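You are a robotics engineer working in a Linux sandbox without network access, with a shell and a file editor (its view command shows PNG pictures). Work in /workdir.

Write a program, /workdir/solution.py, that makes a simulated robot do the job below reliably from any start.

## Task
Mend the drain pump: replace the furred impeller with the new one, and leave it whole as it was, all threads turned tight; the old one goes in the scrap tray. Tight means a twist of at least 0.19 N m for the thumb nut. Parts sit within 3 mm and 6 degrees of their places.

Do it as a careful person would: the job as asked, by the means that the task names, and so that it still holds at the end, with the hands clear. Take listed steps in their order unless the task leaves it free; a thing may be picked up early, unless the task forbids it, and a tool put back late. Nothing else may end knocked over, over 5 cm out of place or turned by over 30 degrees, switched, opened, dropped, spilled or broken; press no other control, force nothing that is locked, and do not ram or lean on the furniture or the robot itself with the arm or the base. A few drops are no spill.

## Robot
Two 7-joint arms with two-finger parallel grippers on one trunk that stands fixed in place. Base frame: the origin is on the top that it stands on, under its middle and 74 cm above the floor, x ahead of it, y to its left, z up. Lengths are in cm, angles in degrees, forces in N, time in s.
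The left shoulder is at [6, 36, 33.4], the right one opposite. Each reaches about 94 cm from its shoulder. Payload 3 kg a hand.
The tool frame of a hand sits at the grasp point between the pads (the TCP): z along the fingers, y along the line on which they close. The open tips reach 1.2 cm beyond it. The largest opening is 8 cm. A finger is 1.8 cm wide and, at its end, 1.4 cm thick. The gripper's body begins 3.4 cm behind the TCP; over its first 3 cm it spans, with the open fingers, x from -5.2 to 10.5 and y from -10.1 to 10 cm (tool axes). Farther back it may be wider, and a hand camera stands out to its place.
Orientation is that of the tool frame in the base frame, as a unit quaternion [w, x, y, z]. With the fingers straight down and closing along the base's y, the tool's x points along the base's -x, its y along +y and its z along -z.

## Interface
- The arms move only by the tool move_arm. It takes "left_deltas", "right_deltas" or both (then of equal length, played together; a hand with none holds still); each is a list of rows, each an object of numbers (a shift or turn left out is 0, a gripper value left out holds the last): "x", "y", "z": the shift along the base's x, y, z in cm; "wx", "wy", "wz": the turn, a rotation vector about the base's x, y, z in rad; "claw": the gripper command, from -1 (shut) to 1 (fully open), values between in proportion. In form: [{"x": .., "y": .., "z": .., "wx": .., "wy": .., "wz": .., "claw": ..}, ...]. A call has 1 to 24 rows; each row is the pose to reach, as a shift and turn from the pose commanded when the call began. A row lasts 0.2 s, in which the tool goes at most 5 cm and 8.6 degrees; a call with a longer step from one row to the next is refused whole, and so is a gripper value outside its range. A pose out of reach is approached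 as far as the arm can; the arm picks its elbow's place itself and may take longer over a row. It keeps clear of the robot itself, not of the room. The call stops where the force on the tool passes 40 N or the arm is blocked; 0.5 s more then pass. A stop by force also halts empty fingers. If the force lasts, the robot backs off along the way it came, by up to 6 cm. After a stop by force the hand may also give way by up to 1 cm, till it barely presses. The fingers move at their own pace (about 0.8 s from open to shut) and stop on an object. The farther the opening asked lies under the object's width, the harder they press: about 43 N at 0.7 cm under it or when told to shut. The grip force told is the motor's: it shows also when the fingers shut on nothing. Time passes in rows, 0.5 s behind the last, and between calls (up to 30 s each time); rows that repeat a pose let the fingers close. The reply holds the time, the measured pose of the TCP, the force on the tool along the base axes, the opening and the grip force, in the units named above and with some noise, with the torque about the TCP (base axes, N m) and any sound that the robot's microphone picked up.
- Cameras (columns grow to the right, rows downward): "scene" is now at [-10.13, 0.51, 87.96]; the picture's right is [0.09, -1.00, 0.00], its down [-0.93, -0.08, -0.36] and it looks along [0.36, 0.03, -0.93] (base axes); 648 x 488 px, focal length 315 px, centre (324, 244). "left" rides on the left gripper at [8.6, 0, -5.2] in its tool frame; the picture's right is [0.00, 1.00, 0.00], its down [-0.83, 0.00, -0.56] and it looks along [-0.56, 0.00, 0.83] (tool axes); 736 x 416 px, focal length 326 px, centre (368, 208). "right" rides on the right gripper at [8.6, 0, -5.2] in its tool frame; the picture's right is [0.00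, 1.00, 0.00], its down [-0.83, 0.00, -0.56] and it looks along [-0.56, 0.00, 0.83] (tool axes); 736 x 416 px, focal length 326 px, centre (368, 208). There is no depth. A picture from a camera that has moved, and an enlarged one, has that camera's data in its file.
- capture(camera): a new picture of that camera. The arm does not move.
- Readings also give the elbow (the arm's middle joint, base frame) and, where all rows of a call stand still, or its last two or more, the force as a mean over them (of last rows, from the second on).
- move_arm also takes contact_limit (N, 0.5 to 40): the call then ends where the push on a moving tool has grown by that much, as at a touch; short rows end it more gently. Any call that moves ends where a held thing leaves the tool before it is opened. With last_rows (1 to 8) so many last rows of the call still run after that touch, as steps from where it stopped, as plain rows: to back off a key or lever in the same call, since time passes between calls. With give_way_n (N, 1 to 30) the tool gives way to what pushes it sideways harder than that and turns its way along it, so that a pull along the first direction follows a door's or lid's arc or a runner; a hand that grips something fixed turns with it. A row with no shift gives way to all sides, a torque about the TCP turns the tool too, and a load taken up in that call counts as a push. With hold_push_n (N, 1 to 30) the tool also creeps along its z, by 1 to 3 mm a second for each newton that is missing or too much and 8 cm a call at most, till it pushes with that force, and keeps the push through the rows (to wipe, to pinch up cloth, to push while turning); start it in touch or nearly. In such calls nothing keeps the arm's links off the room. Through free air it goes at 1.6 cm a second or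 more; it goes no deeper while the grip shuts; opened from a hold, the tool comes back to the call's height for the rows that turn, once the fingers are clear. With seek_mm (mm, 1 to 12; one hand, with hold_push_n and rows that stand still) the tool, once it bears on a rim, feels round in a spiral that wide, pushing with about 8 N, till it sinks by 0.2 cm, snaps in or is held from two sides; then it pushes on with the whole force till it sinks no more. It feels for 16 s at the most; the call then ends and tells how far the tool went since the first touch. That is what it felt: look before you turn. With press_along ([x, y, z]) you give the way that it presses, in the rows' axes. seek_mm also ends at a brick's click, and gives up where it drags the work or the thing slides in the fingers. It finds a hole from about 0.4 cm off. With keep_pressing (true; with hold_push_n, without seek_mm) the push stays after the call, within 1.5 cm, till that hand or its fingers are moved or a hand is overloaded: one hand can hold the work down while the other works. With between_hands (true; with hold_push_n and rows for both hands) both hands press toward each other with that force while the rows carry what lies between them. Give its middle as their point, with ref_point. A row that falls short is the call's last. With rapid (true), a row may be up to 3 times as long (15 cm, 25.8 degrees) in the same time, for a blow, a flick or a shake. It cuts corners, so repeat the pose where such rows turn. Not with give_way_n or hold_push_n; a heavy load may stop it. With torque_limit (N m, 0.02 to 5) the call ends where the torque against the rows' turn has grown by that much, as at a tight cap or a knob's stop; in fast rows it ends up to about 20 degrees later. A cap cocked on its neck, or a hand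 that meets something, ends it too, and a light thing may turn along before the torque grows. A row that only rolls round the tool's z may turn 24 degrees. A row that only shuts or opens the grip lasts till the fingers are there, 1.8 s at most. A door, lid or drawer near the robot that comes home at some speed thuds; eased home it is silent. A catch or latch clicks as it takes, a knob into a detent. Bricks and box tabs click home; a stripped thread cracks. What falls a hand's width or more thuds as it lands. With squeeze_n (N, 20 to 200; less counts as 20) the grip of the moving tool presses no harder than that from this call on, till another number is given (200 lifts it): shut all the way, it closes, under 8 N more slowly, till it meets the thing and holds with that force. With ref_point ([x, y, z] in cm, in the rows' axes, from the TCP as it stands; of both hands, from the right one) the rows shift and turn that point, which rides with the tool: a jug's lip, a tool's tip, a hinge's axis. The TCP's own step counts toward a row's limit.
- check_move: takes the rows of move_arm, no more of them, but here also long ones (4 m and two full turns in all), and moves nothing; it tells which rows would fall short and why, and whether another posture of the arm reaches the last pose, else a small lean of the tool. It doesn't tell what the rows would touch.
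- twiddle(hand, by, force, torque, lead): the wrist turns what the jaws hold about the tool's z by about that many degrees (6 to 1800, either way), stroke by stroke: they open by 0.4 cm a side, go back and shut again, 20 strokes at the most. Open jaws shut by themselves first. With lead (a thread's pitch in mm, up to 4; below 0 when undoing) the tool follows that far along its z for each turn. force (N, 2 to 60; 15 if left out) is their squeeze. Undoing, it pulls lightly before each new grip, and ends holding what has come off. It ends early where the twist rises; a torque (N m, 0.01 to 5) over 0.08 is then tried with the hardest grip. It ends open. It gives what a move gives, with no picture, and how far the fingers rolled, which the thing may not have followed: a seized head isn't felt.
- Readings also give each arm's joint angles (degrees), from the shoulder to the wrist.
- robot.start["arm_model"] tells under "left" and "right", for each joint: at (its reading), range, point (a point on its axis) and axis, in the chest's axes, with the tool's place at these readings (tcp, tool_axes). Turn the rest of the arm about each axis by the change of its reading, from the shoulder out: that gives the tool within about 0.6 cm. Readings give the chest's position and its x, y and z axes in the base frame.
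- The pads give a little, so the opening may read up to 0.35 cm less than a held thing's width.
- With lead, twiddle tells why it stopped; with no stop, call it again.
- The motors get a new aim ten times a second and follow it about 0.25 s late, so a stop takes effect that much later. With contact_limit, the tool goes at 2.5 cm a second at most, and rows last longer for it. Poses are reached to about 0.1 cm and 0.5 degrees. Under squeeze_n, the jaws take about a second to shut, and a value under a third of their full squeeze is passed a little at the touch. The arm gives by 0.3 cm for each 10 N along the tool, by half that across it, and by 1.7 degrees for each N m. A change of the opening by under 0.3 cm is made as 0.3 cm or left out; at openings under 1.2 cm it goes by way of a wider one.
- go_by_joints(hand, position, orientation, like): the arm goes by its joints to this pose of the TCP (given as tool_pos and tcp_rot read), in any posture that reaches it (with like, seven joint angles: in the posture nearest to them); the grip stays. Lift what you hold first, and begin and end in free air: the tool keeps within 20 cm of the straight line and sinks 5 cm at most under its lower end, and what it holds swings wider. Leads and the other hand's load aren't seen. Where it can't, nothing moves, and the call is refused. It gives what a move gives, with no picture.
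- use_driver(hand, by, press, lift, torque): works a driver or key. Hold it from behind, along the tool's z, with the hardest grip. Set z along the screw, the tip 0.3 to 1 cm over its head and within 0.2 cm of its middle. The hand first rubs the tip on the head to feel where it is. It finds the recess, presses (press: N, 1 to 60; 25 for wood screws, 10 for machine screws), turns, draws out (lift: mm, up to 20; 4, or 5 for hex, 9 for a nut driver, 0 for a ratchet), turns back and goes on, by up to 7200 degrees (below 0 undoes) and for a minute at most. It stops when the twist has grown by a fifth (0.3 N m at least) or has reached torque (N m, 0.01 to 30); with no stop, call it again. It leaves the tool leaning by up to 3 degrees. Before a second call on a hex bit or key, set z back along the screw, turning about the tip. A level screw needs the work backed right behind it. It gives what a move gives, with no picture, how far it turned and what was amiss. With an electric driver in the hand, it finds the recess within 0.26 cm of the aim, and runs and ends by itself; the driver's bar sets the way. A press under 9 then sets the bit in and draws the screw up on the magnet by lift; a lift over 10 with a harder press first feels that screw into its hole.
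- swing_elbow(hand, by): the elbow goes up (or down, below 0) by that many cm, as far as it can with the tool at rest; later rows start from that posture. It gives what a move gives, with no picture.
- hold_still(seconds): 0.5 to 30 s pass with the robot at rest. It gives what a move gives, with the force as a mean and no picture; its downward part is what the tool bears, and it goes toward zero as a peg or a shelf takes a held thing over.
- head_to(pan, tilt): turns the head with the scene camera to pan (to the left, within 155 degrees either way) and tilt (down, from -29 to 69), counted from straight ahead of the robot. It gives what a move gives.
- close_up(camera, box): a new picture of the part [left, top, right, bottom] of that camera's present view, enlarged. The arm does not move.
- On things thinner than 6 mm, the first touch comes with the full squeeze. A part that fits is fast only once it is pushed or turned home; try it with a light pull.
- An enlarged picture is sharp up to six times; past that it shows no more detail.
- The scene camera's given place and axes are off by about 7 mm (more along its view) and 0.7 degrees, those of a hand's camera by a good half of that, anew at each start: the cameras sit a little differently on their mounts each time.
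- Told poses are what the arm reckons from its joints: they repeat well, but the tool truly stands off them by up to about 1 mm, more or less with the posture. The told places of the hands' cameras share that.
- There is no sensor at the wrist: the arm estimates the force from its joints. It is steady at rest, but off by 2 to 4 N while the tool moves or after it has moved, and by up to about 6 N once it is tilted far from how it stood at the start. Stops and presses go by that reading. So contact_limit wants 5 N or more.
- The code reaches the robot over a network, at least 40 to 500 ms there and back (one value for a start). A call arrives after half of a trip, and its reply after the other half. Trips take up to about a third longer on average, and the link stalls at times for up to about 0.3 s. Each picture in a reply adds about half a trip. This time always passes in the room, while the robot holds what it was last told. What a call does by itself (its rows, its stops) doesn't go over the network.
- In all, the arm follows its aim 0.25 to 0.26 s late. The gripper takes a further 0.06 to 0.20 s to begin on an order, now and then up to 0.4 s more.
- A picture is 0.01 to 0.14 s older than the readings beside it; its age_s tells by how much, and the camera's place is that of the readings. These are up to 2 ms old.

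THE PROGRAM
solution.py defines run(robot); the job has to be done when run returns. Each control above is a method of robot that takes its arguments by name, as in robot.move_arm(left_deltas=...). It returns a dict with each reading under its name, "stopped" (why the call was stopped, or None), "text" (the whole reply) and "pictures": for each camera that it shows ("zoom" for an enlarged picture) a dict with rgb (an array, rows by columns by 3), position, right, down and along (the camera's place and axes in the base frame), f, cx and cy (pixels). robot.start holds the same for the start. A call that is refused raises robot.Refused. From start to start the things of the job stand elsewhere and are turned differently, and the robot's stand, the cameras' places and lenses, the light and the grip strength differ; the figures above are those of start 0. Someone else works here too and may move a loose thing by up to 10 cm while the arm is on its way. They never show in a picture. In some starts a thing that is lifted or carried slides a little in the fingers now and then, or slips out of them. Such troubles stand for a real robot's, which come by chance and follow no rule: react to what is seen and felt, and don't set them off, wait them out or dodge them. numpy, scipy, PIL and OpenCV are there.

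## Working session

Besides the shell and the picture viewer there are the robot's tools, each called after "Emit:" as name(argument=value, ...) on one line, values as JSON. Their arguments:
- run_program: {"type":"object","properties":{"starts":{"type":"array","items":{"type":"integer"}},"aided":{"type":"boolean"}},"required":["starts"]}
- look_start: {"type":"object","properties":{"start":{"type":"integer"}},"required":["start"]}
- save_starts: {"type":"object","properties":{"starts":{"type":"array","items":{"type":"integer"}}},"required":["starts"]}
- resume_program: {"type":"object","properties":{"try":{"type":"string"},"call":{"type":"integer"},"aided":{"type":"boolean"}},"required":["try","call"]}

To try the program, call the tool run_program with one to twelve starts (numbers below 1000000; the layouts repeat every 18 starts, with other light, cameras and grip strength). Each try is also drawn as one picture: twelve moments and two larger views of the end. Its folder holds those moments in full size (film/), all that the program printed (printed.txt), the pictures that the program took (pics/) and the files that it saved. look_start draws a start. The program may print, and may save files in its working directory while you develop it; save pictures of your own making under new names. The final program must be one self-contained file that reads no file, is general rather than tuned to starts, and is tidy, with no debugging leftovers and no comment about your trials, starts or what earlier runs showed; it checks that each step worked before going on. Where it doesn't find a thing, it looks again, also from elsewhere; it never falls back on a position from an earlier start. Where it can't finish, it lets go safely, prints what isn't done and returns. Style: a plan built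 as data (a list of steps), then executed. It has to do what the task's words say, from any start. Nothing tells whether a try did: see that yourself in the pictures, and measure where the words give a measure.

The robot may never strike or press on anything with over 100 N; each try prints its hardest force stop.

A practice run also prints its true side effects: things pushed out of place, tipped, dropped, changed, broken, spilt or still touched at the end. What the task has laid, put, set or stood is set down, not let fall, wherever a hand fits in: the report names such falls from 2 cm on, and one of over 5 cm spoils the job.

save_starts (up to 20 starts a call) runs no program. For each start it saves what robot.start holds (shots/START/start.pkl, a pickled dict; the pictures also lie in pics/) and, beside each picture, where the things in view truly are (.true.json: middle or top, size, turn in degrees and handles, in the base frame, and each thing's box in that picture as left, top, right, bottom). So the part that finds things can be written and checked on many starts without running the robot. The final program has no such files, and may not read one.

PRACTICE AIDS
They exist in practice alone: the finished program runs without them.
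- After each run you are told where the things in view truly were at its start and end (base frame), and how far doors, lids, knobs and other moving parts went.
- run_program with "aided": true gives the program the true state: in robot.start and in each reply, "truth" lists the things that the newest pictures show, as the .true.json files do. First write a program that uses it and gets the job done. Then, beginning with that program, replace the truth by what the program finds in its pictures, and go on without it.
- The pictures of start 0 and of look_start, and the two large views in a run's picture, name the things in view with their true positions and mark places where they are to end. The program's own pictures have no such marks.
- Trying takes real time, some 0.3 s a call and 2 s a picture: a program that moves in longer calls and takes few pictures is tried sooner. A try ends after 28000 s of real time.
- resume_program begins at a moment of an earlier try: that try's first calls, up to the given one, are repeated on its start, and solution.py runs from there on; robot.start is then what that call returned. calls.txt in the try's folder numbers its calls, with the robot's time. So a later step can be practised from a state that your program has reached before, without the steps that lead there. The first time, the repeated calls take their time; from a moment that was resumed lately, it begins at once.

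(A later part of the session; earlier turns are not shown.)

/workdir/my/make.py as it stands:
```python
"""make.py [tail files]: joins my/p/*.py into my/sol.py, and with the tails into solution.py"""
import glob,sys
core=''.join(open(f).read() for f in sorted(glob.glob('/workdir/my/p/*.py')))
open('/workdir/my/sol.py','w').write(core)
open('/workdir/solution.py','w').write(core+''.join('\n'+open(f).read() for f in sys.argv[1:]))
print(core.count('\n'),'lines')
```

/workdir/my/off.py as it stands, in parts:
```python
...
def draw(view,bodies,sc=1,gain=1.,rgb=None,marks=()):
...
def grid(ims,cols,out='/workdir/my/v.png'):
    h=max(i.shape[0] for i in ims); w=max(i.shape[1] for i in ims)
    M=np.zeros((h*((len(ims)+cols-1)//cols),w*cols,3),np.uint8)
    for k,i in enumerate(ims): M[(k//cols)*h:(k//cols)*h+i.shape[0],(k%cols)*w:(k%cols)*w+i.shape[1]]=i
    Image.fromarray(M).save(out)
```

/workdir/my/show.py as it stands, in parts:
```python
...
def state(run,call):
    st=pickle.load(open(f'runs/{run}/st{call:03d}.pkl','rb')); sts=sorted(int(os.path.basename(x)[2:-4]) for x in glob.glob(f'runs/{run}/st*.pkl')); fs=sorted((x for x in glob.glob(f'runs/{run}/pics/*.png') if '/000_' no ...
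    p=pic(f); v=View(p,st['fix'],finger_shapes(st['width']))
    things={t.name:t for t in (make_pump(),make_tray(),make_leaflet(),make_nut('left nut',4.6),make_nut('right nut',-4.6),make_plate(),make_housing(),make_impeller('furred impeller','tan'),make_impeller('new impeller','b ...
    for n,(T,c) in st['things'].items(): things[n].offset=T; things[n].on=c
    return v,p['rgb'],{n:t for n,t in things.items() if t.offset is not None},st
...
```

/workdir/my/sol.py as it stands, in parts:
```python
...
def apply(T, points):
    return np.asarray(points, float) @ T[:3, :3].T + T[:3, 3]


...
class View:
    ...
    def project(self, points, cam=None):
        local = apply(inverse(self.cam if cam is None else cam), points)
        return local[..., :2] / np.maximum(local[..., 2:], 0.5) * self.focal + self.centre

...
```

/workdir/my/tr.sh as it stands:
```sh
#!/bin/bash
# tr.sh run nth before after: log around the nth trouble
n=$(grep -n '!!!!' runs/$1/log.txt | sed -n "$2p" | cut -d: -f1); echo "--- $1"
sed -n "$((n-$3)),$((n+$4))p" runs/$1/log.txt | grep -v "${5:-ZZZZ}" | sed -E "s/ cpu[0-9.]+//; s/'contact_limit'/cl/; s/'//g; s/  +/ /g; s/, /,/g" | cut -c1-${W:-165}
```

Emit:
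run_program(starts=[0,2,4,5,6,8,10,11,12,13,14,16], aided=true)

```text
start 0: the program ran to its end; ended at 832 s after 454 calls; force stops 0; side effects: none; picture: runs/028_start0/film.png
truly, at the start (base frame, cm): new impeller middle [27.7, -6.1, 1.3], turned -73.0 degrees; pump housing middle [24.4, 7.0, 9.9], turned -90.0 degrees; clamp plate middle [26.0, 7.0, 11.6], turned -90.0 degrees; thumb nut middle [26.0, 11.6, 11.8], turned -90.0 degrees; thumb nut middle [26.0, 2.4, 11.8], turned -90.0 degrees; scrap tray top [17.4, 22.6, 0.4], turned -74.0 degrees; pump spares box middle [59.0, -43.0, 6.0], turned -99.0 degrees; drain pump leaflet middle [48.5, 3.0, 13.3], turned -82.0 degrees
truly, at the end (base frame, cm): new impeller middle [26.0, 7.0, 9.0], turned -90.0 degrees; pump housing middle [24.4, 7.1, 9.9], turned -90.0 degrees; clamp plate middle [25.9, 6.9, 11.6], turned -90.0 degrees; thumb nut middle [26.0, 11.6, 11.8], turned -124.0 degrees; thumb nut middle [26.0, 2.4, 11.8], turned 177.0 degrees; furred impeller middle [18.6, 22.9, 1.7], turned -19.0 degrees; scrap tray top [17.4, 22.7, 0.4], turned -74.0 degrees
take off pump housing: practice drop
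press on new impeller: practice drop
The pump is mended.

start 2: the program ran to its end; ended at 907 s after 451 calls; force stops 0; side effects: pressed on back wall west with the arm or base; picture: runs/028_start2/film.png
truly, at the start (base frame, cm): new impeller middle [23.9, -19.5, 1.3], turned 52.0 degrees; pump housing middle [37.0, -23.8, 9.9], turned -45.0 degrees; clamp plate middle [38.2, -22.6, 11.6], turned -45.0 degrees; thumb nut middle [34.9, -19.4, 11.8], turned -45.0 degrees; thumb nut middle [41.4, -25.9, 11.8], turned -45.0 degrees; drain pump leaflet middle [67.6, -7.8, 13.3], turned -35.0 degrees
truly, at the end (base frame, cm): new impeller middle [38.2, -22.7, 9.0], turned 75.0 degrees; pump housing middle [15.3, 12.7, 2.2], turned -14.0 degrees; clamp plate middle [29.3, 1.3, 0.9], turned -150.0 degrees; thumb nut middle [38.3, -4.8, 0.7], turned 152.0 degrees; thumb nut middle [29.2, -11.1, 0.7], turned -64.0 degrees; furred impeller middle [14.8, -9.4, 1.7], turned -157.0 degrees; scrap tray top [12.5, -7.3, 0.4], turned -41.0 degrees; scrap tray middle [12.5, -7.3, 1.5], turned -41.0 degrees
unscrew left nut: practice drop
take off clamp plate: the left arm has no clear way
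take off clamp plate: practice drop
scrap furred impeller: the furred impeller catches on the way down
seat pump housing: practice drop
seat pump housing: the left arm was stopped: stopped in row 1 (left hand): the arm was blocked (forearm on something outside); the commanded pose is now the measured one
seat pump housing: the left arm was stopped: stopped in row 7 (left hand): the arm was blocked (forearm on something outside); the commanded pose is now the measured one
seat pump housing: the left arm was stopped: stopped in row 3 (left hand): the arm was blocked (forearm on something outside); the commanded pose is now the measured one
seat pump housing: the left arm was stopped: stopped in row 2 (left hand): the arm was blocked (forearm on something outside); the commanded pose is now the measured one
seat pump housing: the left arm was stopped: stopped in row 2 (left hand): the arm was blocked (forearm on something outside); the commanded pose is now the measured one
seat pump housing: the left arm was stopped: stopped in row 1 (left hand): the arm was blocked (forearm on something outside); the commanded pose is now the measured one
Not done: seat pump housing, seat clamp plate, screw on left nut, screw on right nut, stand clear

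start 4: the program ran to its end; ended at 547 s after 347 calls; force stops 0; side effects: none; picture: runs/028_start4/film.png
truly, at the start (base frame, cm): new impeller middle [19.5, 17.2, 1.3], turned -96.0 degrees; pump housing middle [29.4, 2.0, 9.9], turned -90.0 degrees; clamp plate middle [31.0, 2.0, 11.6], turned -90.0 degrees; thumb nut middle [31.0, 6.6, 11.8], turned -90.0 degrees; thumb nut middle [31.0, -2.6, 11.8], turned -90.0 degrees; scrap tray top [43.7, 22.5, 0.4], turned -6.0 degrees; drain pump leaflet middle [54.7, -8.5, 13.3], turned -73.0 degrees; scrap tray middle [43.7, 22.5, 1.5], turned -6.0 degrees; pump spares box middle [64.0, -48.0, 6.0], turned -99.0 degrees
truly, at the end (base frame, cm): new impeller middle [23.5, 5.9, 1.3], turned 168.0 degrees; pump housing middle [16.9, 6.7, 2.9], turned 30.0 degrees; clamp plate middle [25.1, 31.9, 0.9], turned 0.0 degrees; thumb nut middle [34.0, -13.0, 0.7], turned 180.0 degrees; thumb nut middle [28.1, 23.0, 0.7], turned -97.0 degrees; furred impeller middle [43.8, 23.1, 1.7], turned -96.0 degrees; scrap tray top [43.7, 22.5, 0.4], turned -6.0 degrees
scrap furred impeller: practice drop
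press on new impeller: practice drop
press on new impeller: the new impeller is out of the hands' reach
press on new impeller: the new impeller is out of the hands' reach
press on new impeller: the new impeller is out of the hands' reach
press on new impeller: the new impeller is out of the hands' reach
press on new impeller: the new impeller is out of the hands' reach
press on new impeller: the new impeller is out of the hands' reach
Not done: press on new impeller, seat pump housing, seat clamp plate, screw on left nut, screw on right nut, stand clear

start 5: the program ran to its end; ended at 690 s after 475 calls; force stops 0; side effects: none; picture: runs/028_start5/film.png
truly, at the start (base frame, cm): new impeller middle [4.7, -9.8, 1.3], turned -49.0 degrees; pump housing middle [11.6, -1.7, 9.9], turned -135.0 degrees; clamp plate middle [12.7, -2.8, 11.6], turned -135.0 degrees; thumb nut middle [16.0, 0.4, 11.8], turned -135.0 degrees; thumb nut middle [9.5, -6.1, 11.8], turned -135.0 degrees; scrap tray top [31.9, 11.3, 0.4], turned 77.0 degrees; drain pump leaflet middle [39.5, -18.1, 13.3], turned -150.0 degrees; scrap tray middle [31.9, 11.3, 1.5], turned 77.0 degrees
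truly, at the end (base frame, cm): new impeller middle [4.7, -9.8, 1.3], turned -49.0 degrees; pump housing middle [11.6, -1.7, 9.9], turned -135.0 degrees; clamp plate middle [12.7, -2.8, 11.6], turned -134.0 degrees; thumb nut middle [30.7, -5.8, 0.7], turned 117.0 degrees; thumb nut middle [8.1, 8.8, 1.3], turned -135.0 degrees; scrap tray top [31.9, 11.3, 0.4], turned 77.0 degrees; drain pump leaflet middle [39.5, -18.2, 13.3], turned -150.0 degrees
unscrew left nut: practice drop
unscrew left nut: the left nut isn't where it was seen
unscrew left nut: the left arm has no clear way
unscrew left nut: the left nut is out of the hands' reach
unscrew right nut: the right nut isn't seen on the pump
unscrew right nut: practice drop
unscrew right nut: the right nut is out of the hands' reach
unscrew right nut: the right nut is out of the hands' reach
unscrew right nut: the right nut is out of the hands' reach
unscrew right nut: the right nut is out of the hands' reach
unscrew right nut: the right nut is out of the hands' reach
Not done: unscrew right nut, take off clamp plate, take off pump housing, look at scrap tray, scrap furred impeller, look at new impeller, press on new impeller, seat pump housing, seat clamp plate, screw on left nut, screw on right nut, stand clear

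start 6: the program ran to its end; ended at 560 s after 274 calls; force stops 0; side effects: none; picture: runs/028_start6/film.png
truly, at the start (base frame, cm): new impeller middle [19.6, 28.1, 1.3], turned -154.0 degrees; pump housing middle [19.4, -3.0, 9.9], turned -90.0 degrees; clamp plate middle [21.0, -3.0, 11.6], turned -90.0 degrees; thumb nut middle [21.0, 1.6, 11.8], turned -90.0 degrees; thumb nut middle [21.0, -7.6, 11.8], turned -90.0 degrees; scrap tray top [34.7, 18.6, 0.4], turned 46.0 degrees; drain pump leaflet middle [51.2, -16.0, 13.3], turned -79.0 degrees
truly, at the end (base frame, cm): new impeller middle [19.6, 28.1, 1.3], turned -154.0 degrees; pump housing middle [19.4, -3.1, 9.9], turned -90.0 degrees; clamp plate middle [20.9, -3.0, 11.6], turned -90.0 degrees; thumb nut middle [30.0, -17.9, 0.7], turned -173.0 degrees; thumb nut middle [19.9, -18.5, 0.7], turned -31.0 degrees; scrap tray top [34.7, 18.6, 0.4], turned 46.0 degrees
unscrew right nut: practice drop
unscrew right nut: the right nut is out of the hands' reach
unscrew right nut: the right nut has something in the fingers' way
unscrew right nut: the right nut isn't between the fingers
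unscrew right nut: the right nut is out of the hands' reach
unscrew right nut: the right nut isn't between the fingers
unscrew right nut: the right nut is out of the hands' reach
Not done: unscrew right nut, take off clamp plate, take off pump housing, look at scrap tray, scrap furred impeller, look at new impeller, press on new impeller, seat pump housing, seat clamp plate, screw on left nut, screw on right nut, stand clear

start 8: the program ran to its end; ended at 352 s after 200 calls; force stops 0; side effects: none; picture: runs/028_start8/film.png
truly, at the start (base frame, cm): new impeller middle [19.2, 16.9, 1.3], turned -76.0 degrees; pump housing middle [29.4, 7.0, 9.9], turned -90.0 degrees; clamp plate middle [31.0, 7.0, 11.6], turned -90.0 degrees; thumb nut middle [31.0, 11.6, 11.8], turned -90.0 degrees; thumb nut middle [31.0, 2.4, 11.8], turned -90.0 degrees; scrap tray top [49.6, 35.2, 0.4], turned -122.0 degrees; drain pump leaflet middle [54.0, -2.1, 13.3], turned -88.0 degrees; scrap tray middle [49.6, 35.2, 1.5], turned -122.0 degrees
truly, at the end (base frame, cm): new impeller middle [19.2, 16.9, 1.3], turned -76.0 degrees; pump housing middle [29.4, 7.0, 9.9], turned -90.0 degrees; clamp plate middle [31.0, 7.0, 11.6], turned -89.0 degrees; thumb nut middle [31.5, 9.2, 12.2], turned -13.0 degrees; thumb nut middle [31.0, 2.4, 11.8], turned -90.0 degrees; furred impeller middle [31.0, 7.0, 9.0], turned -90.0 degrees; scrap tray top [49.6, 35.2, 0.4], turned -122.0 degrees
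unscrew left nut: practice drop
unscrew left nut: the left nut is out of the hands' reach
unscrew left nut: the left nut is out of the hands' reach
unscrew left nut: the left nut is out of the hands' reach
unscrew left nut: the left nut is out of the hands' reach
unscrew left nut: the left nut is out of the hands' reach
unscrew left nut: the left nut is out of the hands' reach
Not done: unscrew left nut, unscrew right nut, take off clamp plate, take off pump housing, look at scrap tray, scrap furred impeller, look at new impeller, press on new impeller, seat pump housing, seat clamp plate, screw on left nut, screw on right nut, stand clear

start 10: the program ran to its end; ended at 366 s after 238 calls; force stops 3, the hardest at 54 N; side effects: none; picture: runs/028_start10/film.png
truly, at the start (base frame, cm): new impeller middle [34.4, -5.1, 1.3], turned 150.0 degrees; pump housing middle [29.4, 7.0, 9.9], turned -90.0 degrees; clamp plate middle [31.0, 7.0, 11.6], turned -90.0 degrees; thumb nut middle [31.0, 11.6, 11.8], turned -90.0 degrees; thumb nut middle [31.0, 2.4, 11.8], turned -90.0 degrees; scrap tray top [14.8, 16.1, 0.4], turned 18.0 degrees; drain pump leaflet middle [57.5, 9.4, 13.3], turned -106.0 degrees; pump spares box middle [64.0, -43.0, 6.0], turned -99.0 degrees
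truly, at the end (base frame, cm): new impeller middle [34.4, -5.1, 1.3], turned 150.0 degrees; pump housing middle [29.4, 6.9, 9.9], turned -90.0 degrees; clamp plate middle [31.0, 7.0, 11.6], turned -89.0 degrees; thumb nut middle [30.7, 27.7, 0.7], turned 126.0 degrees; thumb nut middle [31.0, 2.4, 11.8], turned -87.0 degrees; furred impeller middle [31.0, 7.0, 9.0], turned -90.0 degrees; scrap tray top [14.8, 16.1, 0.4], turned 18.0 degrees
unscrew left nut: the right arm was stopped: stopped in row 5 (right hand): the force on the tool passed its limit at 45 N (the readings are from after the stop); the commanded pose is now the measured one
unscrew left nut: the right arm was stopped: stopped in row 5 (right hand): the force on the tool passed its limit at 44 N (the readings are from after the stop); the commanded pose is now the measured one
unscrew left nut: the right arm was stopped: stopped in row 4 (right hand): the force on the tool passed its limit at 54 N (the readings are from after the stop); the commanded pose is now the measured one
unscrew left nut: practice drop
unscrew left nut: the left nut is out of the hands' reach
unscrew left nut: the left nut isn't between the fingers
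unscrew left nut: the left nut isn't between the fingers
Not done: unscrew left nut, unscrew right nut, take off clamp plate, take off pump housing, look at scrap tray, scrap furred impeller, look at new impeller, press on new impeller, seat pump housing, seat clamp plate, screw on left nut, screw on right nut, stand clear

start 11: the program ran to its end; ended at 838 s after 508 calls; force stops 0; side effects: none; picture: runs/028_start11/film.png
truly, at the start (base frame, cm): new impeller middle [22.9, 22.8, 1.3], turned -39.0 degrees; pump housing middle [29.4, 7.0, 9.9], turned -90.0 degrees; clamp plate middle [31.0, 7.0, 11.6], turned -90.0 degrees; thumb nut middle [31.0, 11.6, 11.8], turned -90.0 degrees; thumb nut middle [31.0, 2.4, 11.8], turned -90.0 degrees; scrap tray top [42.6, 19.6, 0.4], turned 45.0 degrees; drain pump leaflet middle [66.2, 12.4, 13.3], turned -92.0 degrees; scrap tray middle [42.6, 19.6, 1.5], turned 45.0 degrees
truly, at the end (base frame, cm): new impeller middle [31.0, 7.0, 9.0], turned -90.0 degrees; pump housing middle [29.4, 6.9, 9.9], turned -90.0 degrees; clamp plate middle [21.0, 8.5, 0.9], turned -88.0 degrees; thumb nut middle [40.0, -8.2, 0.7], turned -150.0 degrees; thumb nut middle [46.0, 4.0, 0.7], turned -122.0 degrees; furred impeller middle [42.9, 19.4, 1.7], turned -81.0 degrees; scrap tray top [42.6, 19.6, 0.4], turned 45.0 degrees
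unscrew left nut: practice drop
take off pump housing: practice drop
scrap furred impeller: practice drop
seat pump housing: practice drop
seat clamp plate: practice drop
seat clamp plate: the clamp plate is out of the hands' reach
seat clamp plate: the clamp plate is out of the hands' reach
seat clamp plate: the clamp plate is out of the hands' reach
seat clamp plate: the clamp plate is out of the hands' reach
seat clamp plate: the clamp plate is out of the hands' reach
seat clamp plate: the clamp plate is out of the hands' reach
Not done: seat clamp plate, screw on left nut, screw on right nut, stand clear

start 12: the program ran to its end; ended at 460 s after 258 calls; force stops 0; side effects: none; picture: runs/028_start12/film.png
truly, at the start (base frame, cm): new impeller middle [34.0, 4.4, 1.3], turned -56.0 degrees; pump housing middle [24.4, 2.0, 9.9], turned -90.0 degrees; clamp plate middle [26.0, 2.0, 11.6], turned -90.0 degrees; thumb nut middle [26.0, 6.6, 11.8], turned -90.0 degrees; thumb nut middle [26.0, -2.6, 11.8], turned -90.0 degrees; scrap tray top [18.8, 16.7, 0.4], turned -120.0 degrees; drain pump leaflet middle [55.3, 8.4, 13.3], turned -87.0 degrees
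truly, at the end (base frame, cm): new impeller middle [34.0, 4.4, 1.3], turned -56.0 degrees; pump housing middle [24.4, 2.1, 9.9], turned -90.0 degrees; clamp plate middle [26.1, 2.1, 11.6], turned -90.0 degrees; thumb nut middle [34.9, -13.0, 0.7], turned -123.0 degrees; thumb nut middle [25.8, -0.9, 11.8], turned 25.0 degrees; scrap tray top [18.8, 16.7, 0.4], turned -120.0 degrees
unscrew left nut: practice drop
unscrew right nut: practice drop
unscrew right nut: the right nut is out of the hands' reach
unscrew right nut: the right nut is out of the hands' reach
unscrew right nut: the right nut is out of the hands' reach
unscrew right nut: the right nut is out of the hands' reach
unscrew right nut: the right nut is out of the hands' reach
unscrew right nut: the right nut is out of the hands' reach
Not done: unscrew right nut, take off clamp plate, take off pump housing, look at scrap tray, scrap furred impeller, look at new impeller, press on new impeller, seat pump housing, seat clamp plate, screw on left nut, screw on right nut, stand clear

start 13: the program ran to its end; ended at 464 s after 228 calls; force stops 0; side effects: none; picture: runs/028_start13/film.png
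truly, at the start (base frame, cm): new impeller middle [34.2, 0.8, 1.3], turned 38.0 degrees; pump housing middle [24.4, 2.0, 9.9], turned -90.0 degrees; clamp plate middle [26.0, 2.0, 11.6], turned -90.0 degrees; thumb nut middle [26.0, 6.6, 11.8], turned -90.0 degrees; thumb nut middle [26.0, -2.6, 11.8], turned -90.0 degrees; scrap tray top [27.4, 19.7, 0.4], turned 53.0 degrees; drain pump leaflet middle [57.3, 7.9, 13.3], turned -97.0 degrees; pump spares box middle [59.0, -48.0, 6.0], turned -99.0 degrees
truly, at the end (base frame, cm): 
unscrew right nut: practice drop
unscrew right nut: the right nut is out of the hands' reach
unscrew right nut: the right nut is out of the hands' reach
unscrew right nut: the right nut is out of the hands' reach
unscrew right nut: the right nut is out of the hands' reach
unscrew right nut: the right nut is out of the hands' reach
unscrew right nut: the right nut is out of the hands' reach
Not done: unscrew right nut, take off clamp plate, take off pump housing, look at scrap tray, scrap furred impeller, look at new impeller, press on new impeller, seat pump housing, seat clamp plate, screw on left nut, screw on right nut, stand clear

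start 14: the program ran to its end; ended at 837 s after 541 calls; force stops 0; side effects: none; picture: runs/028_start14/film.png
truly, at the start (base frame, cm): new impeller middle [19.5, 26.2, 1.3], turned 94.0 degrees; pump housing middle [29.4, 7.0, 9.9], turned -90.0 degrees; clamp plate middle [31.0, 7.0, 11.6], turned -90.0 degrees; thumb nut middle [31.0, 11.6, 11.8], turned -90.0 degrees; thumb nut middle [31.0, 2.4, 11.8], turned -90.0 degrees; furred impeller middle [31.0, 7.0, 9.0], turned -90.0 degrees; scrap tray top [25.9, 40.2, 0.4], turned -99.0 degrees; drain pump leaflet middle [61.7, 13.6, 13.3], turned -81.0 degrees; scrap tray middle [25.9, 40.2, 1.5], turned -99.0 degrees
truly, at the end (base frame, cm): new impeller middle [31.0, 7.0, 9.0], turned -150.0 degrees; pump housing middle [14.5, 22.3, 1.9], turned 105.0 degrees; clamp plate middle [43.0, -11.0, 0.9], turned -120.0 degrees; thumb nut middle [34.0, -8.0, 0.7], turned -169.0 degrees; thumb nut middle [31.0, 25.1, 0.7], turned -123.0 degrees; furred impeller middle [26.4, 37.7, 1.7], turned 172.0 degrees; scrap tray top [25.9, 40.2, 0.4], turned -99.0 degrees
unscrew left nut: practice drop
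take off clamp plate: practice drop
take off pump housing: the right arm was stopped: stopped in row 5 (right hand): the held thing left the tool; the commanded pose is now the measured one
scrap furred impeller: the right arm has no clear way
press on new impeller: practice drop
seat pump housing: practice drop
seat pump housing: the pump housing is out of the hands' reach
seat pump housing: the pump housing is out of the hands' reach
seat pump housing: the pump housing is out of the hands' reach
seat pump housing: the pump housing is out of the hands' reach
seat pump housing: the pump housing is out of the hands' reach
seat pump housing: the pump housing is out of the hands' reach
Not done: seat pump housing, seat clamp plate, screw on left nut, screw on right nut, stand clear

start 16: the program ran to its end; ended at 547 s after 263 calls; force stops 0; side effects: dp nut1 on the floor; picture: runs/028_start16/film.png
truly, at the start (base frame, cm): new impeller middle [28.7, 23.1, 1.3], turned -160.0 degrees; pump housing middle [29.4, 7.0, 9.9], turned -90.0 degrees; clamp plate middle [31.0, 7.0, 11.6], turned -90.0 degrees; thumb nut middle [31.0, 11.6, 11.8], turned -90.0 degrees; thumb nut middle [31.0, 2.4, 11.8], turned -90.0 degrees; furred impeller middle [31.0, 7.0, 9.0], turned -90.0 degrees; scrap tray top [15.9, 15.1, 0.4], turned 127.0 degrees; drain pump leaflet middle [58.2, -5.0, 13.3], turned -73.0 degrees
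truly, at the end (base frame, cm): new impeller middle [28.7, 23.1, 1.3], turned -160.0 degrees; pump housing middle [29.4, 7.0, 9.9], turned -90.0 degrees; clamp plate middle [31.1, 7.1, 11.6], turned -90.0 degrees; thumb nut middle [34.0, -8.0, 0.7], turned -176.0 degrees; thumb nut middle [12.0, 92.4, -73.3], turned 178.0 degrees; furred impeller middle [31.0, 7.0, 9.0], turned -90.0 degrees; scrap tray top [15.9, 15.1, 0.4], turned 127.0 degrees
unscrew left nut: practice drop
unscrew right nut: practice drop
unscrew right nut: the right nut is out of the hands' reach
unscrew right nut: the right nut is out of the hands' reach
unscrew right nut: the right nut is out of the hands' reach
unscrew right nut: the right nut is out of the hands' reach
unscrew right nut: the right nut is out of the hands' reach
unscrew right nut: the right nut is out of the hands' reach
Not done: unscrew right nut, take off clamp plate, take off pump housing, look at scrap tray, scrap furred impeller, look at new impeller, press on new impeller, seat pump housing, seat clamp plate, screw on left nut, screw on right nut, stand clear
```

```bash
cd /workdir
for s in 0 2 4 5 6 8 10 11 12 13 14 16; do echo "--- $s"; grep -h "DROPPED\|see_fallen" runs/028_start$s/log.txt | sed -E "s/'//g; s/, /,/g" | awk '{k=$3 $4 $5 $6 $7 $8 $9; if(c[$3 $4 $5]++<3 || $3=="DROPPED") print}' | cut -c1-200; done
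```

```text
--- 0
[171 343s] DROPPED pump housing (8.06 16.07 15.05 y29.6 l0.4)
[193 359s] see_fallen pump housing True (16.27 11.84 0.00 y6.6 l0.0) on None TRUE [([14.6,11.6,2.9],-84.0,0)] cpu6.5
[261 468s] DROPPED new impeller (26.39 4.39 14.94 y3.3 l0.3)
[276 488s] see_fallen new impeller True (27.70 -4.15 0.00 y16.4 l0.0) on None TRUE [([27.7,-4.2,1.3],-74.0,0)] cpu4.5
--- 2
[84 183s] DROPPED left nut (35.91 -15.19 14.24 y-1.9 l0.4)
[99 207s] see_fallen left nut True (35.44 -17.60 11.08 y0.3 l0.9) on None TRUE [([41.4,-25.9,11.8],-44.0,0)] cpu2.7
[209 393s] DROPPED clamp plate (29.80 -0.27 9.67 y-52.1 l0.1)
[224 416s] see_fallen clamp plate True (29.17 -4.37 0.00 y130.0 l0.0) on None TRUE [([29.3,-4.4,0.9],-140.0,0)] cpu5.3
[336 611s] DROPPED pump housing (38.25 -22.53 12.87 y44.8 l0.3)
[351 632s] see_fallen pump housing False (38.25 -22.53 0.00 y0.0 l0.0) on None TRUE [([4.7,-15.8,2.2],30.0,128)] cpu77.5
[364 683s] see_fallen pump housing False (38.25 -22.53 0.00 y0.0 l0.0) on None TRUE [([4.7,-15.8,2.2],30.0,128)] cpu37.0
[377 733s] see_fallen pump housing False (38.25 -22.53 0.00 y0.0 l0.0) on None TRUE [([4.7,-15.8,2.2],30.0,128)] cpu43.1
--- 4
[195 336s] DROPPED furred impeller (32.59 4.63 18.42 y-0.2 l0.2)
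[210 352s] see_fallen furred impeller True (31.01 2.02 8.59 y-0.6 l0.0) on pump TRUE [([31.0,2.0,9.9],-90.0,4)] cpu4.0
[252 409s] DROPPED new impeller (30.97 2.11 13.67 y0.2 l0.4)
[267 426s] see_fallen new impeller True (22.66 5.52 2.11 y141.7 l130.5) on None TRUE [([23.5,5.9,1.3],168.0,129)] cpu11.7
[282 457s] see_fallen new impeller True (22.66 5.50 2.03 y142.1 l130.9) on None TRUE [([23.5,5.9,1.3],168.0,129)] cpu0.2
[297 476s] see_fallen new impeller True (22.66 5.50 2.02 y143.3 l131.1) on None TRUE [([23.5,5.9,1.3],168.0,129)] cpu0.2
--- 5
[78 165s] DROPPED left nut (20.24 -0.59 14.24 y-75.1 l0.3)
[93 189s] see_fallen left nut True (29.02 -11.44 0.09 y0.1 l4.2) on None TRUE [([9.5,-6.1,11.8],-135.0,0)] cpu6.1
[196 291s] see_fallen left nut True (28.90 -12.18 0.32 y-1.0 l29.4) on None TRUE [([9.5,-6.1,11.8],-135.0,0)] cpu5.3
[211 311s] see_fallen left nut True (29.40 -12.21 0.12 y1.3 l31.1) on None TRUE [([9.5,-6.1,11.8],-135.0,0)] cpu2.4
[261 375s] see_fallen right nut True (9.63 -5.99 11.03 y0.7 l0.0) on pump TRUE [([9.5,-6.1,11.8],-135.0,0)] cpu6.2
[391 572s] DROPPED right nut (13.83 9.01 11.52 y-119.7 l0.1)
[407 595s] see_fallen right nut True (7.63 9.29 1.18 y43.1 l89.4) on None TRUE [([8.1,8.8,1.3],-135.0,90)] cpu6.9
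[429 622s] see_fallen right nut True (7.69 9.24 1.05 y30.7 l76.4) on None TRUE [([8.1,8.8,1.3],-135.0,90)] cpu0.1
--- 6
[132 296s] DROPPED right nut (21.66 -11.94 14.63 y-46.8 l0.2)
[147 321s] see_fallen right nut True (20.08 -18.62 -0.22 y3.2 l25.0) on None TRUE [([19.8,-18.5,0.7],-31.0,180)] cpu5.8
[165 351s] see_fallen right nut True (19.85 -18.50 0.00 y0.1 l0.0) on None TRUE [([19.8,-18.5,0.7],-31.0,180)] cpu2.4
[210 440s] see_fallen right nut True (19.95 -18.53 0.00 y0.1 l0.0) on None TRUE [([19.9,-18.5,0.7],-31.0,180)] cpu0.1
--- 8
[78 153s] DROPPED left nut (31.75 6.45 16.20 y-46.7 l0.2)
[93 173s] see_fallen left nut False (31.75 6.45 0.00 y0.0 l0.0) on None TRUE [([31.0,2.4,11.8],-90.0,0)] cpu6.0
[106 195s] see_fallen left nut False (31.75 6.45 0.00 y0.0 l0.0) on None TRUE [([31.0,2.4,11.8],-90.0,0)] cpu5.2
[119 217s] see_fallen left nut True (36.26 10.89 5.52 y36.3 l81.7) on None TRUE [([31.0,2.4,11.8],-90.0,0)] cpu5.1
--- 10
[133 225s] DROPPED left nut (31.08 18.34 11.75 y-64.0 l0.3)
[148 246s] see_fallen left nut True (30.63 27.57 -0.50 y-0.2 l7.6) on None TRUE [([31.0,2.4,11.8],-87.0,0)] cpu5.6
[163 269s] see_fallen left nut True (30.76 27.60 0.00 y0.4 l0.0) on None TRUE [([31.0,2.4,11.8],-87.0,0)] cpu0.1
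[189 301s] see_fallen left nut True (30.79 27.64 0.00 y0.1 l0.0) on None TRUE [([31.0,2.4,11.8],-87.0,0)] cpu2.3
--- 11
[78 150s] DROPPED left nut (46.06 4.06 5.96 y-120.1 l0.2)
[93 169s] see_fallen left nut True (42.59 5.93 -0.08 y0.4 l4.2) on None TRUE [([31.0,2.4,11.8],-90.0,0)] cpu5.4
[203 351s] DROPPED pump housing (31.05 15.08 14.92 y-9.8 l0.4)
[218 368s] see_fallen pump housing False (31.05 15.08 0.00 y0.0 l0.0) on None TRUE [([35.6,37.5,2.1],-23.0,90)] cpu80.9
[231 413s] see_fallen pump housing True (35.48 40.82 2.92 y157.5 l90.0) on None TRUE [([35.6,37.5,2.1],-23.0,90)] cpu53.8
[267 498s] DROPPED furred impeller (31.07 7.08 13.72 y0.5 l0.1)
[282 516s] see_fallen furred impeller True (31.03 7.00 8.70 y-0.3 l10.0) on None TRUE [([31.1,7.1,9.9],-90.0,10)] cpu4.9
[341 605s] DROPPED pump housing (29.54 -3.41 14.96 y30.2 l0.5)
[356 621s] see_fallen pump housing True (29.38 -10.24 0.00 y55.4 l0.0) on None TRUE [([28.4,-11.7,2.9],-35.0,0)] cpu8.3
[413 711s] DROPPED clamp plate (31.09 7.07 16.70 y0.3 l0.4)
[428 728s] see_fallen clamp plate True (21.06 8.64 0.00 y2.2 l0.0) on None TRUE [([21.0,8.5,0.9],-88.0,0)] cpu6.8
[443 753s] see_fallen clamp plate True (21.06 8.66 0.00 y2.3 l0.0) on None TRUE [([21.0,8.5,0.9],-88.0,0)] cpu0.2
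[458 771s] see_fallen clamp plate True (21.08 8.66 0.00 y2.3 l0.0) on None TRUE [([21.0,8.5,0.9],-88.0,0)] cpu0.2
--- 12
[80 151s] DROPPED left nut (35.01 -13.07 5.97 y-149.9 l0.3)
[95 169s] see_fallen left nut True (34.17 -11.11 -0.11 y0.3 l6.9) on None TRUE [([26.0,-2.6,11.8],-90.0,0)] cpu2.7
[163 286s] DROPPED right nut (27.18 0.46 16.54 y-16.1 l0.2)
[178 306s] see_fallen right nut True (25.85 -0.87 11.10 y0.3 l1.5) on None TRUE [([25.8,-0.9,11.8],25.0,0)] cpu6.0
[193 332s] see_fallen right nut True (25.84 -0.84 11.10 y0.3 l2.5) on None TRUE [([25.8,-0.9,11.8],25.0,0)] cpu6.1
[208 359s] see_fallen right nut True (25.85 -0.87 11.10 y0.1 l2.0) on None TRUE [([25.8,-0.9,11.8],25.0,0)] cpu6.1
--- 13
[132 284s] DROPPED right nut (34.33 5.03 11.05 y-150.7 l0.2)
[147 306s] see_fallen right nut True (45.51 7.06 -0.13 y0.8 l19.1) on None TRUE [([26.0,-2.6,11.8],-90.0,0)] cpu6.1
[162 334s] see_fallen right nut True (45.16 7.64 0.13 y-0.4 l37.4) on None TRUE [([26.0,-2.6,11.8],-90.0,0)] cpu5.0
[177 361s] see_fallen right nut True (45.15 7.59 0.13 y0.3 l36.1) on None TRUE [([26.0,-2.6,11.8],-90.0,0)] cpu5.1
--- 14
[75 154s] DROPPED left nut (30.90 11.60 17.57 y0.0 l0.1)
[90 176s] see_fallen left nut True (30.99 11.59 11.68 y0.0 l0.0) on pump TRUE [([31.0,2.4,11.8],-90.0,0)] cpu6.1
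[184 348s] DROPPED clamp plate (37.04 -1.87 12.86 y-14.7 l0.1)
[199 368s] see_fallen clamp plate True (45.92 -11.11 0.00 y159.4 l0.0) on None TRUE [([45.9,-11.2,0.9],-111.0,0)] cpu5.7
[357 562s] DROPPED new impeller (26.68 14.25 14.96 y1.2 l0.3)
[372 581s] see_fallen new impeller True (21.27 20.63 0.00 y2.7 l0.0) on None TRUE [([21.3,20.6,1.3],93.0,0)] cpu4.5
[409 641s] DROPPED pump housing (31.08 7.01 14.95 y-0.1 l0.2)
[424 659s] see_fallen pump housing True (14.41 20.35 4.56 y147.5 l127.7) on None TRUE [([14.5,22.3,1.9],105.0,128)] cpu75.6
[441 706s] see_fallen pump housing True (14.41 20.28 4.56 y-11.5 l128.3) on None TRUE [([14.5,22.3,1.9],105.0,128)] cpu44.8
[494 784s] see_fallen pump housing True (14.18 20.24 4.74 y-12.0 l125.3) on None TRUE [([14.5,22.3,1.9],105.0,128)] cpu0.1
--- 16
[76 169s] DROPPED left nut (30.93 11.58 17.62 y-0.3 l0.5)
[91 193s] see_fallen left nut True (30.94 11.65 11.68 y0.1 l0.0) on pump TRUE [([31.0,2.4,11.8],-90.0,0)] cpu6.0
[168 351s] DROPPED right nut (38.58 18.93 10.34 y-126.4 l0.3)
[183 374s] see_fallen right nut True (35.48 8.14 5.37 y-9.5 l45.8) on None TRUE [([12.0,92.4,-73.3],178.0,180)] cpu5.4
[198 404s] see_fallen right nut True (34.59 6.08 6.13 y-53.1 l83.6) on None TRUE [([12.0,92.4,-73.3],178.0,180)] cpu5.8
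[213 433s] see_fallen right nut True (35.93 6.27 5.34 y-0.1 l57.2) on None TRUE [([12.0,92.4,-73.3],178.0,180)] cpu6.4
```

```bash
cd /workdir; W=200 my/tr.sh 028_start10 1 14 2 "pic\|best_fit"; W=200 my/tr.sh 028_start10 6 12 1 "pic";  W=200 my/tr.sh 028_start6 3 14 1 "pic"; W=200 my/tr.sh 028_start6 4 8 1 "pic"
```

```text
--- 028_start10
[32 61s] refresh_pump (31.01 6.95 -0.20 y-0.1 l0.0)
[32 61s] see_on_pump left nut True (31.04 11.55 10.89 y-0.1 l0.0)
[33 63s] mv r 7 {cl: 8.0} [31.1,11.25,15.52] F [-0.2,-1.5,0.9] Tz 0.09 w 2.98 g 0.0 j [62,13,0,-42] e 62 
[34 67s] mv r 17 {cl: 8.0} [31.06,11.56,12.46] F [0.0,0.3,1.1] Tz 0.08 w 2.98 g 0.1 j [64,18,-2,-44] e 61 
[35 67s] true thumb nut [31.0,11.6,11.8] in tool [-0.05 0.05 0.66] -90.0 0
[36 68s] mv r 1 {squeeze_n: 200} [31.08,11.57,12.45] F [0.38,0.21,1.41] Tz 0.01 w 2.4 g 41.8 j [64,18,-2,-44] e 61 
[38 68s] stroke_ends [-43. 257.]
[39 70s] mv r 7 [31.08,11.52,12.48] F [0.5,0.3,-0.9] Tz 0.13 w 2.4 g 42.2 j [38,19,24,-186] e 61 
[40 71s] mv r 1 [31.1,11.51,12.49] F [0.24,0.23,-0.88] Tz 0.02 w 3.0 g 0.1 j [38,19,24,-186] e 61 
[41 72s] mv r 15 [31.85,11.88,13.05] F [-2.2,-0.9,0.0] Tz -0.07 w 3.0 g 0.1 j [45,18,16,-149] e 61 row 5 (right hand): the force on the tool passed its limit at 45 N (the readings are from after the 
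[41 72s] !!!! TROUBLE the right arm was stopped: stopped in row 5 (right hand): the force on the tool passed its limit at 45 N (the readings are from after the stop); the commanded pose is now the mea
[42 73s] mv r 1 [31.79,12.1,13.15] F [-2.88,1.85,-0.36] Tz -0.21 w 3.54 g 0.1 j [45,18,17,-148] e 61 
[43 76s] mv r 12 {cl: 15} [31.92,11.9,19.12] F [0.6,-1.0,0.3] Tz -0.26 w 3.6 g 0.0 j [43,11,19,-151] e 63 
--- 028_start10
[170 276s] mv r 4 [30.93,26.87,7.89] F [0.2,1.0,1.4] Tz -0.05 w 3.0 g 0.1 j [52,43,18,4] e 51 
[171 276s] true thumb nut [30.7,27.7,0.7] in tool [-0.77 0.45 7.19] 126.0 180
[171 276s] sweep left nut (30.70 27.32 0.00 y4.0 l0.0) 0.99
[171 276s] best_fit [-0.14,-0.07,0.0,-0.0,0.0,-0.01] 0.56
[171 276s] best_fit [0.06,-0.19,0.0,-0.0,0.0,-0.01] 0.55
[171 276s] see_loose left nut True (30.77 27.12 0.00 y-0.0 l0.0)
[172 278s] mv r 7 {cl: 8.0} [30.7,26.84,4.69] F [-0.3,-1.3,0.9] Tz 0.09 w 3.0 g 0.1 j [53,47,17,5] e 49 
[173 282s] mv r 18 {cl: 8.0} [30.73,27.07,1.54] F [-1.1,-0.9,0.5] Tz 0.07 w 3.0 g 0.0 j [54,50,16,6] e 47 
[174 282s] true thumb nut [30.7,27.7,0.7] in tool [-0.6 0.2 0.84] 126.0 180
[174 282s] best_fit [-0.37,-0.34,-0.0,-0.0,0.0,0.01] 0.57
[174 282s] !!!! TROUBLE the left nut isnt between the fingers
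[175 284s] mv r 1 [30.76,27.09,1.51] F [-0.42,0.48,0.33] Tz -0.03 w 3.6 g 0.0 j [54,51,16,5] e 47 
--- 028_start6
[189 398s] sweep right nut (19.95 -18.34 -0.00 y4.0 l0.0) 0.99
[189 398s] best_fit [0.02,0.04,-0.0,0.0,-0.0,0.01] 0.67
[189 398s] best_fit [0.04,0.11,-0.0,0.0,-0.0,0.01] 0.72
[189 398s] see_loose right nut True (19.98 -18.23 -0.00 y0.0 l0.0)
[190 398s] choose right nut (left,0,array([-270.,-0.,-0.]),0)
[192 406s] mv l 21 [20.0,-18.41,7.68] F [0.4,1.6,0.5] Tz 0.06 w 2.99 g 0.1 j [23,43,52,-160] e 53 
[193 406s] true thumb nut [19.8,-18.5,0.7] in tool [0.1 0.23 6.98] -31.0 180
[193 406s] sweep right nut (19.83 -18.84 -0.00 y5.0 l0.0) 0.99
[193 406s] best_fit [-0.24,0.15,0.0,-0.0,-0.0,-0.0] 0.48
[193 406s] best_fit [-0.43,-0.1,-0.0,0.0,0.0,0.0] 0.58
[193 406s] see_loose right nut True (19.41 -18.97 -0.00 y0.0 l0.0)
[194 410s] mv l 9 {cl: 8.0} [19.41,-18.65,4.24] F [0.4,1.4,0.5] Tz -0.11 w 2.99 g 0.1 j [27,46,48,-158] e 51 
[195 414s] mv l 16 {cl: 8.0} [19.44,-18.99,2.23] F [0.0,1.2,1.4] Tz -0.06 w 2.96 g 0.0 j [29,49,46,-157] e 50 row 15 (left hand): the force on the tool changed by as much as was asked; the commanded p
[195 414s] !!!! TROUBLE the right nut has something in the fingers way
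[196 415s] mv l 1 [19.45,-18.99,2.22] F [0.39,0.98,0.57] Tz 0.01 w 3.57 g 0.0 j [29,49,46,-157] e 50 
--- 028_start6
[214 445s] best_fit [0.2,0.16,-0.0,-0.01,-0.01,0.01] 0.56
[214 445s] best_fit [0.13,0.07,-0.0,-0.0,-0.01,0.01] 0.52
[214 445s] see_loose right nut True (20.15 -18.37 -0.00 y0.1 l0.0)
[215 449s] mv l 8 {cl: 8.0} [20.03,-18.45,4.26] F [0.8,0.9,0.1] Tz 0.16 w 2.99 g 0.0 j [36,40,37,-30] e 54 
[216 453s] mv l 14 {cl: 8.0} [20.21,-18.41,1.53] F [0.4,1.0,0.0] Tz 0.02 w 2.99 g 0.0 j [39,43,34,-29] e 52 
[217 453s] true thumb nut [19.9,-18.5,0.7] in tool [-0.28 -0.16 0.83] -31.0 180
[217 453s] best_fit [0.14,0.42,-0.0,0.01,-0.01,0.0] 0.62
[217 453s] !!!! TROUBLE the right nut isnt between the fingers
[218 455s] mv l 1 [20.21,-18.4,1.52] F [0.45,0.99,0.01] Tz 0.02 w 3.6 g 0.0 j [39,43,34,-29] e 52 
```

```bash
cd /workdir; ls runs/028_start10/st*.pkl runs/028_start6/st*.pkl runs/028_start13/st*.pkl | sed 's/.*start//; s/.pkl//' | tr '\n' ' '
```

```text
10/st004 10/st006 10/st008 10/st010 10/st012 10/st014 10/st020 10/st024 10/st028 10/st032 10/st035 10/st047 10/st050 10/st062 10/st065 10/st105 10/st108 10/st139 10/st143 10/st148 10/st154 10/st158 10/st163 10/st167 10/st171 10/st174 10/st180 10/st184 10/st189 10/st193 10/st197 10/st201 10/st205 10/st209 10/st213 10/st217 10/st221 10/st225 10/st229 10/st232 13/st004 13/st006 13/st008 13/st010 13/st012 13/st014 13/st020 13/st024 13/st028 13/st032 13/st035 13/st077 13/st082 13/st086 13/st089 13/st138 13/st142 13/st147 13/st153 13/st157 13/st162 13/st168 13/st172 13/st177 13/st183 13/st187 13/st192 13/st198 13/st202 13/st207 13/st213 13/st217 13/st222 6/st004 6/st006 6/st008 6/st010 6/st012 6/st014 6/st020 6/st024 6/st028 6/st032 6/st035 6/st077 6/st082 6/st086 6/st089 6/st138 6/st142 6/st147 6/st153 6/st157 6/st165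 6/st169 6/st173 6/st177 6/st181 6/st185 6/st189 6/st193 6/st201 6/st205 6/st210 6/st214 6/st217 6/st223 6/st227 6/st232 6/st238 6/st242 6/st247 6/st251 6/st254 6/st260 6/st264 6/st269 
```

```bash
cd /workdir; cat > my/crop.py <<'EOF'
"""crop.py size scale cols run:call:thing ... : enlarged crops round a believed thing (no overlay unless DRAW=1)"""
from show import *
size,sc,cols=int(sys.argv[1]),float(sys.argv[2]),int(sys.argv[3]); ims=[]
for a in sys.argv[4:]:
    run,c,name=a.split(':'); v,rgb,th,_=state(run if '_' in run else '028_start'+run,int(c))
    if name[0] in '-0123456789': P=np.array(eval(name),float); bodies=[]
    else: t=[t for n,t in th.items() if n.startswith(name)][0]; P=apply(t.T,getattr(t,'hull',np.zeros((1,3))).mean(0)); bodies=[t.body]
    im=draw(v,bodies if os.environ.get('DRAW') else [],sc=sc,rgb=rgb,gain=float(os.environ.get('GAIN',1.2)))
    u,w=(v.project(P)*sc).astype(int); h=int(size*sc/2); im=np.pad(im,((h,h),(h,h),(0,0))); u=np.clip(u,0,im.shape[1]-2*h); w=np.clip(w,0,im.shape[0]-2*h)
    im=np.ascontiguousarray(im[w:w+2*h,u:u+2*h]); cv2.putText(im,a[:22],(3,14),0,.45,(255,255,0),1); ims.append(im)
grid(ims,cols)
EOF
python3 my/crop.py 130 2.4 4 10:171:left 10:174:left 6:193:right 6:217:right 10:32:left 10:35:left 6:86:right 6:89:right
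```

```text
(no output)
```

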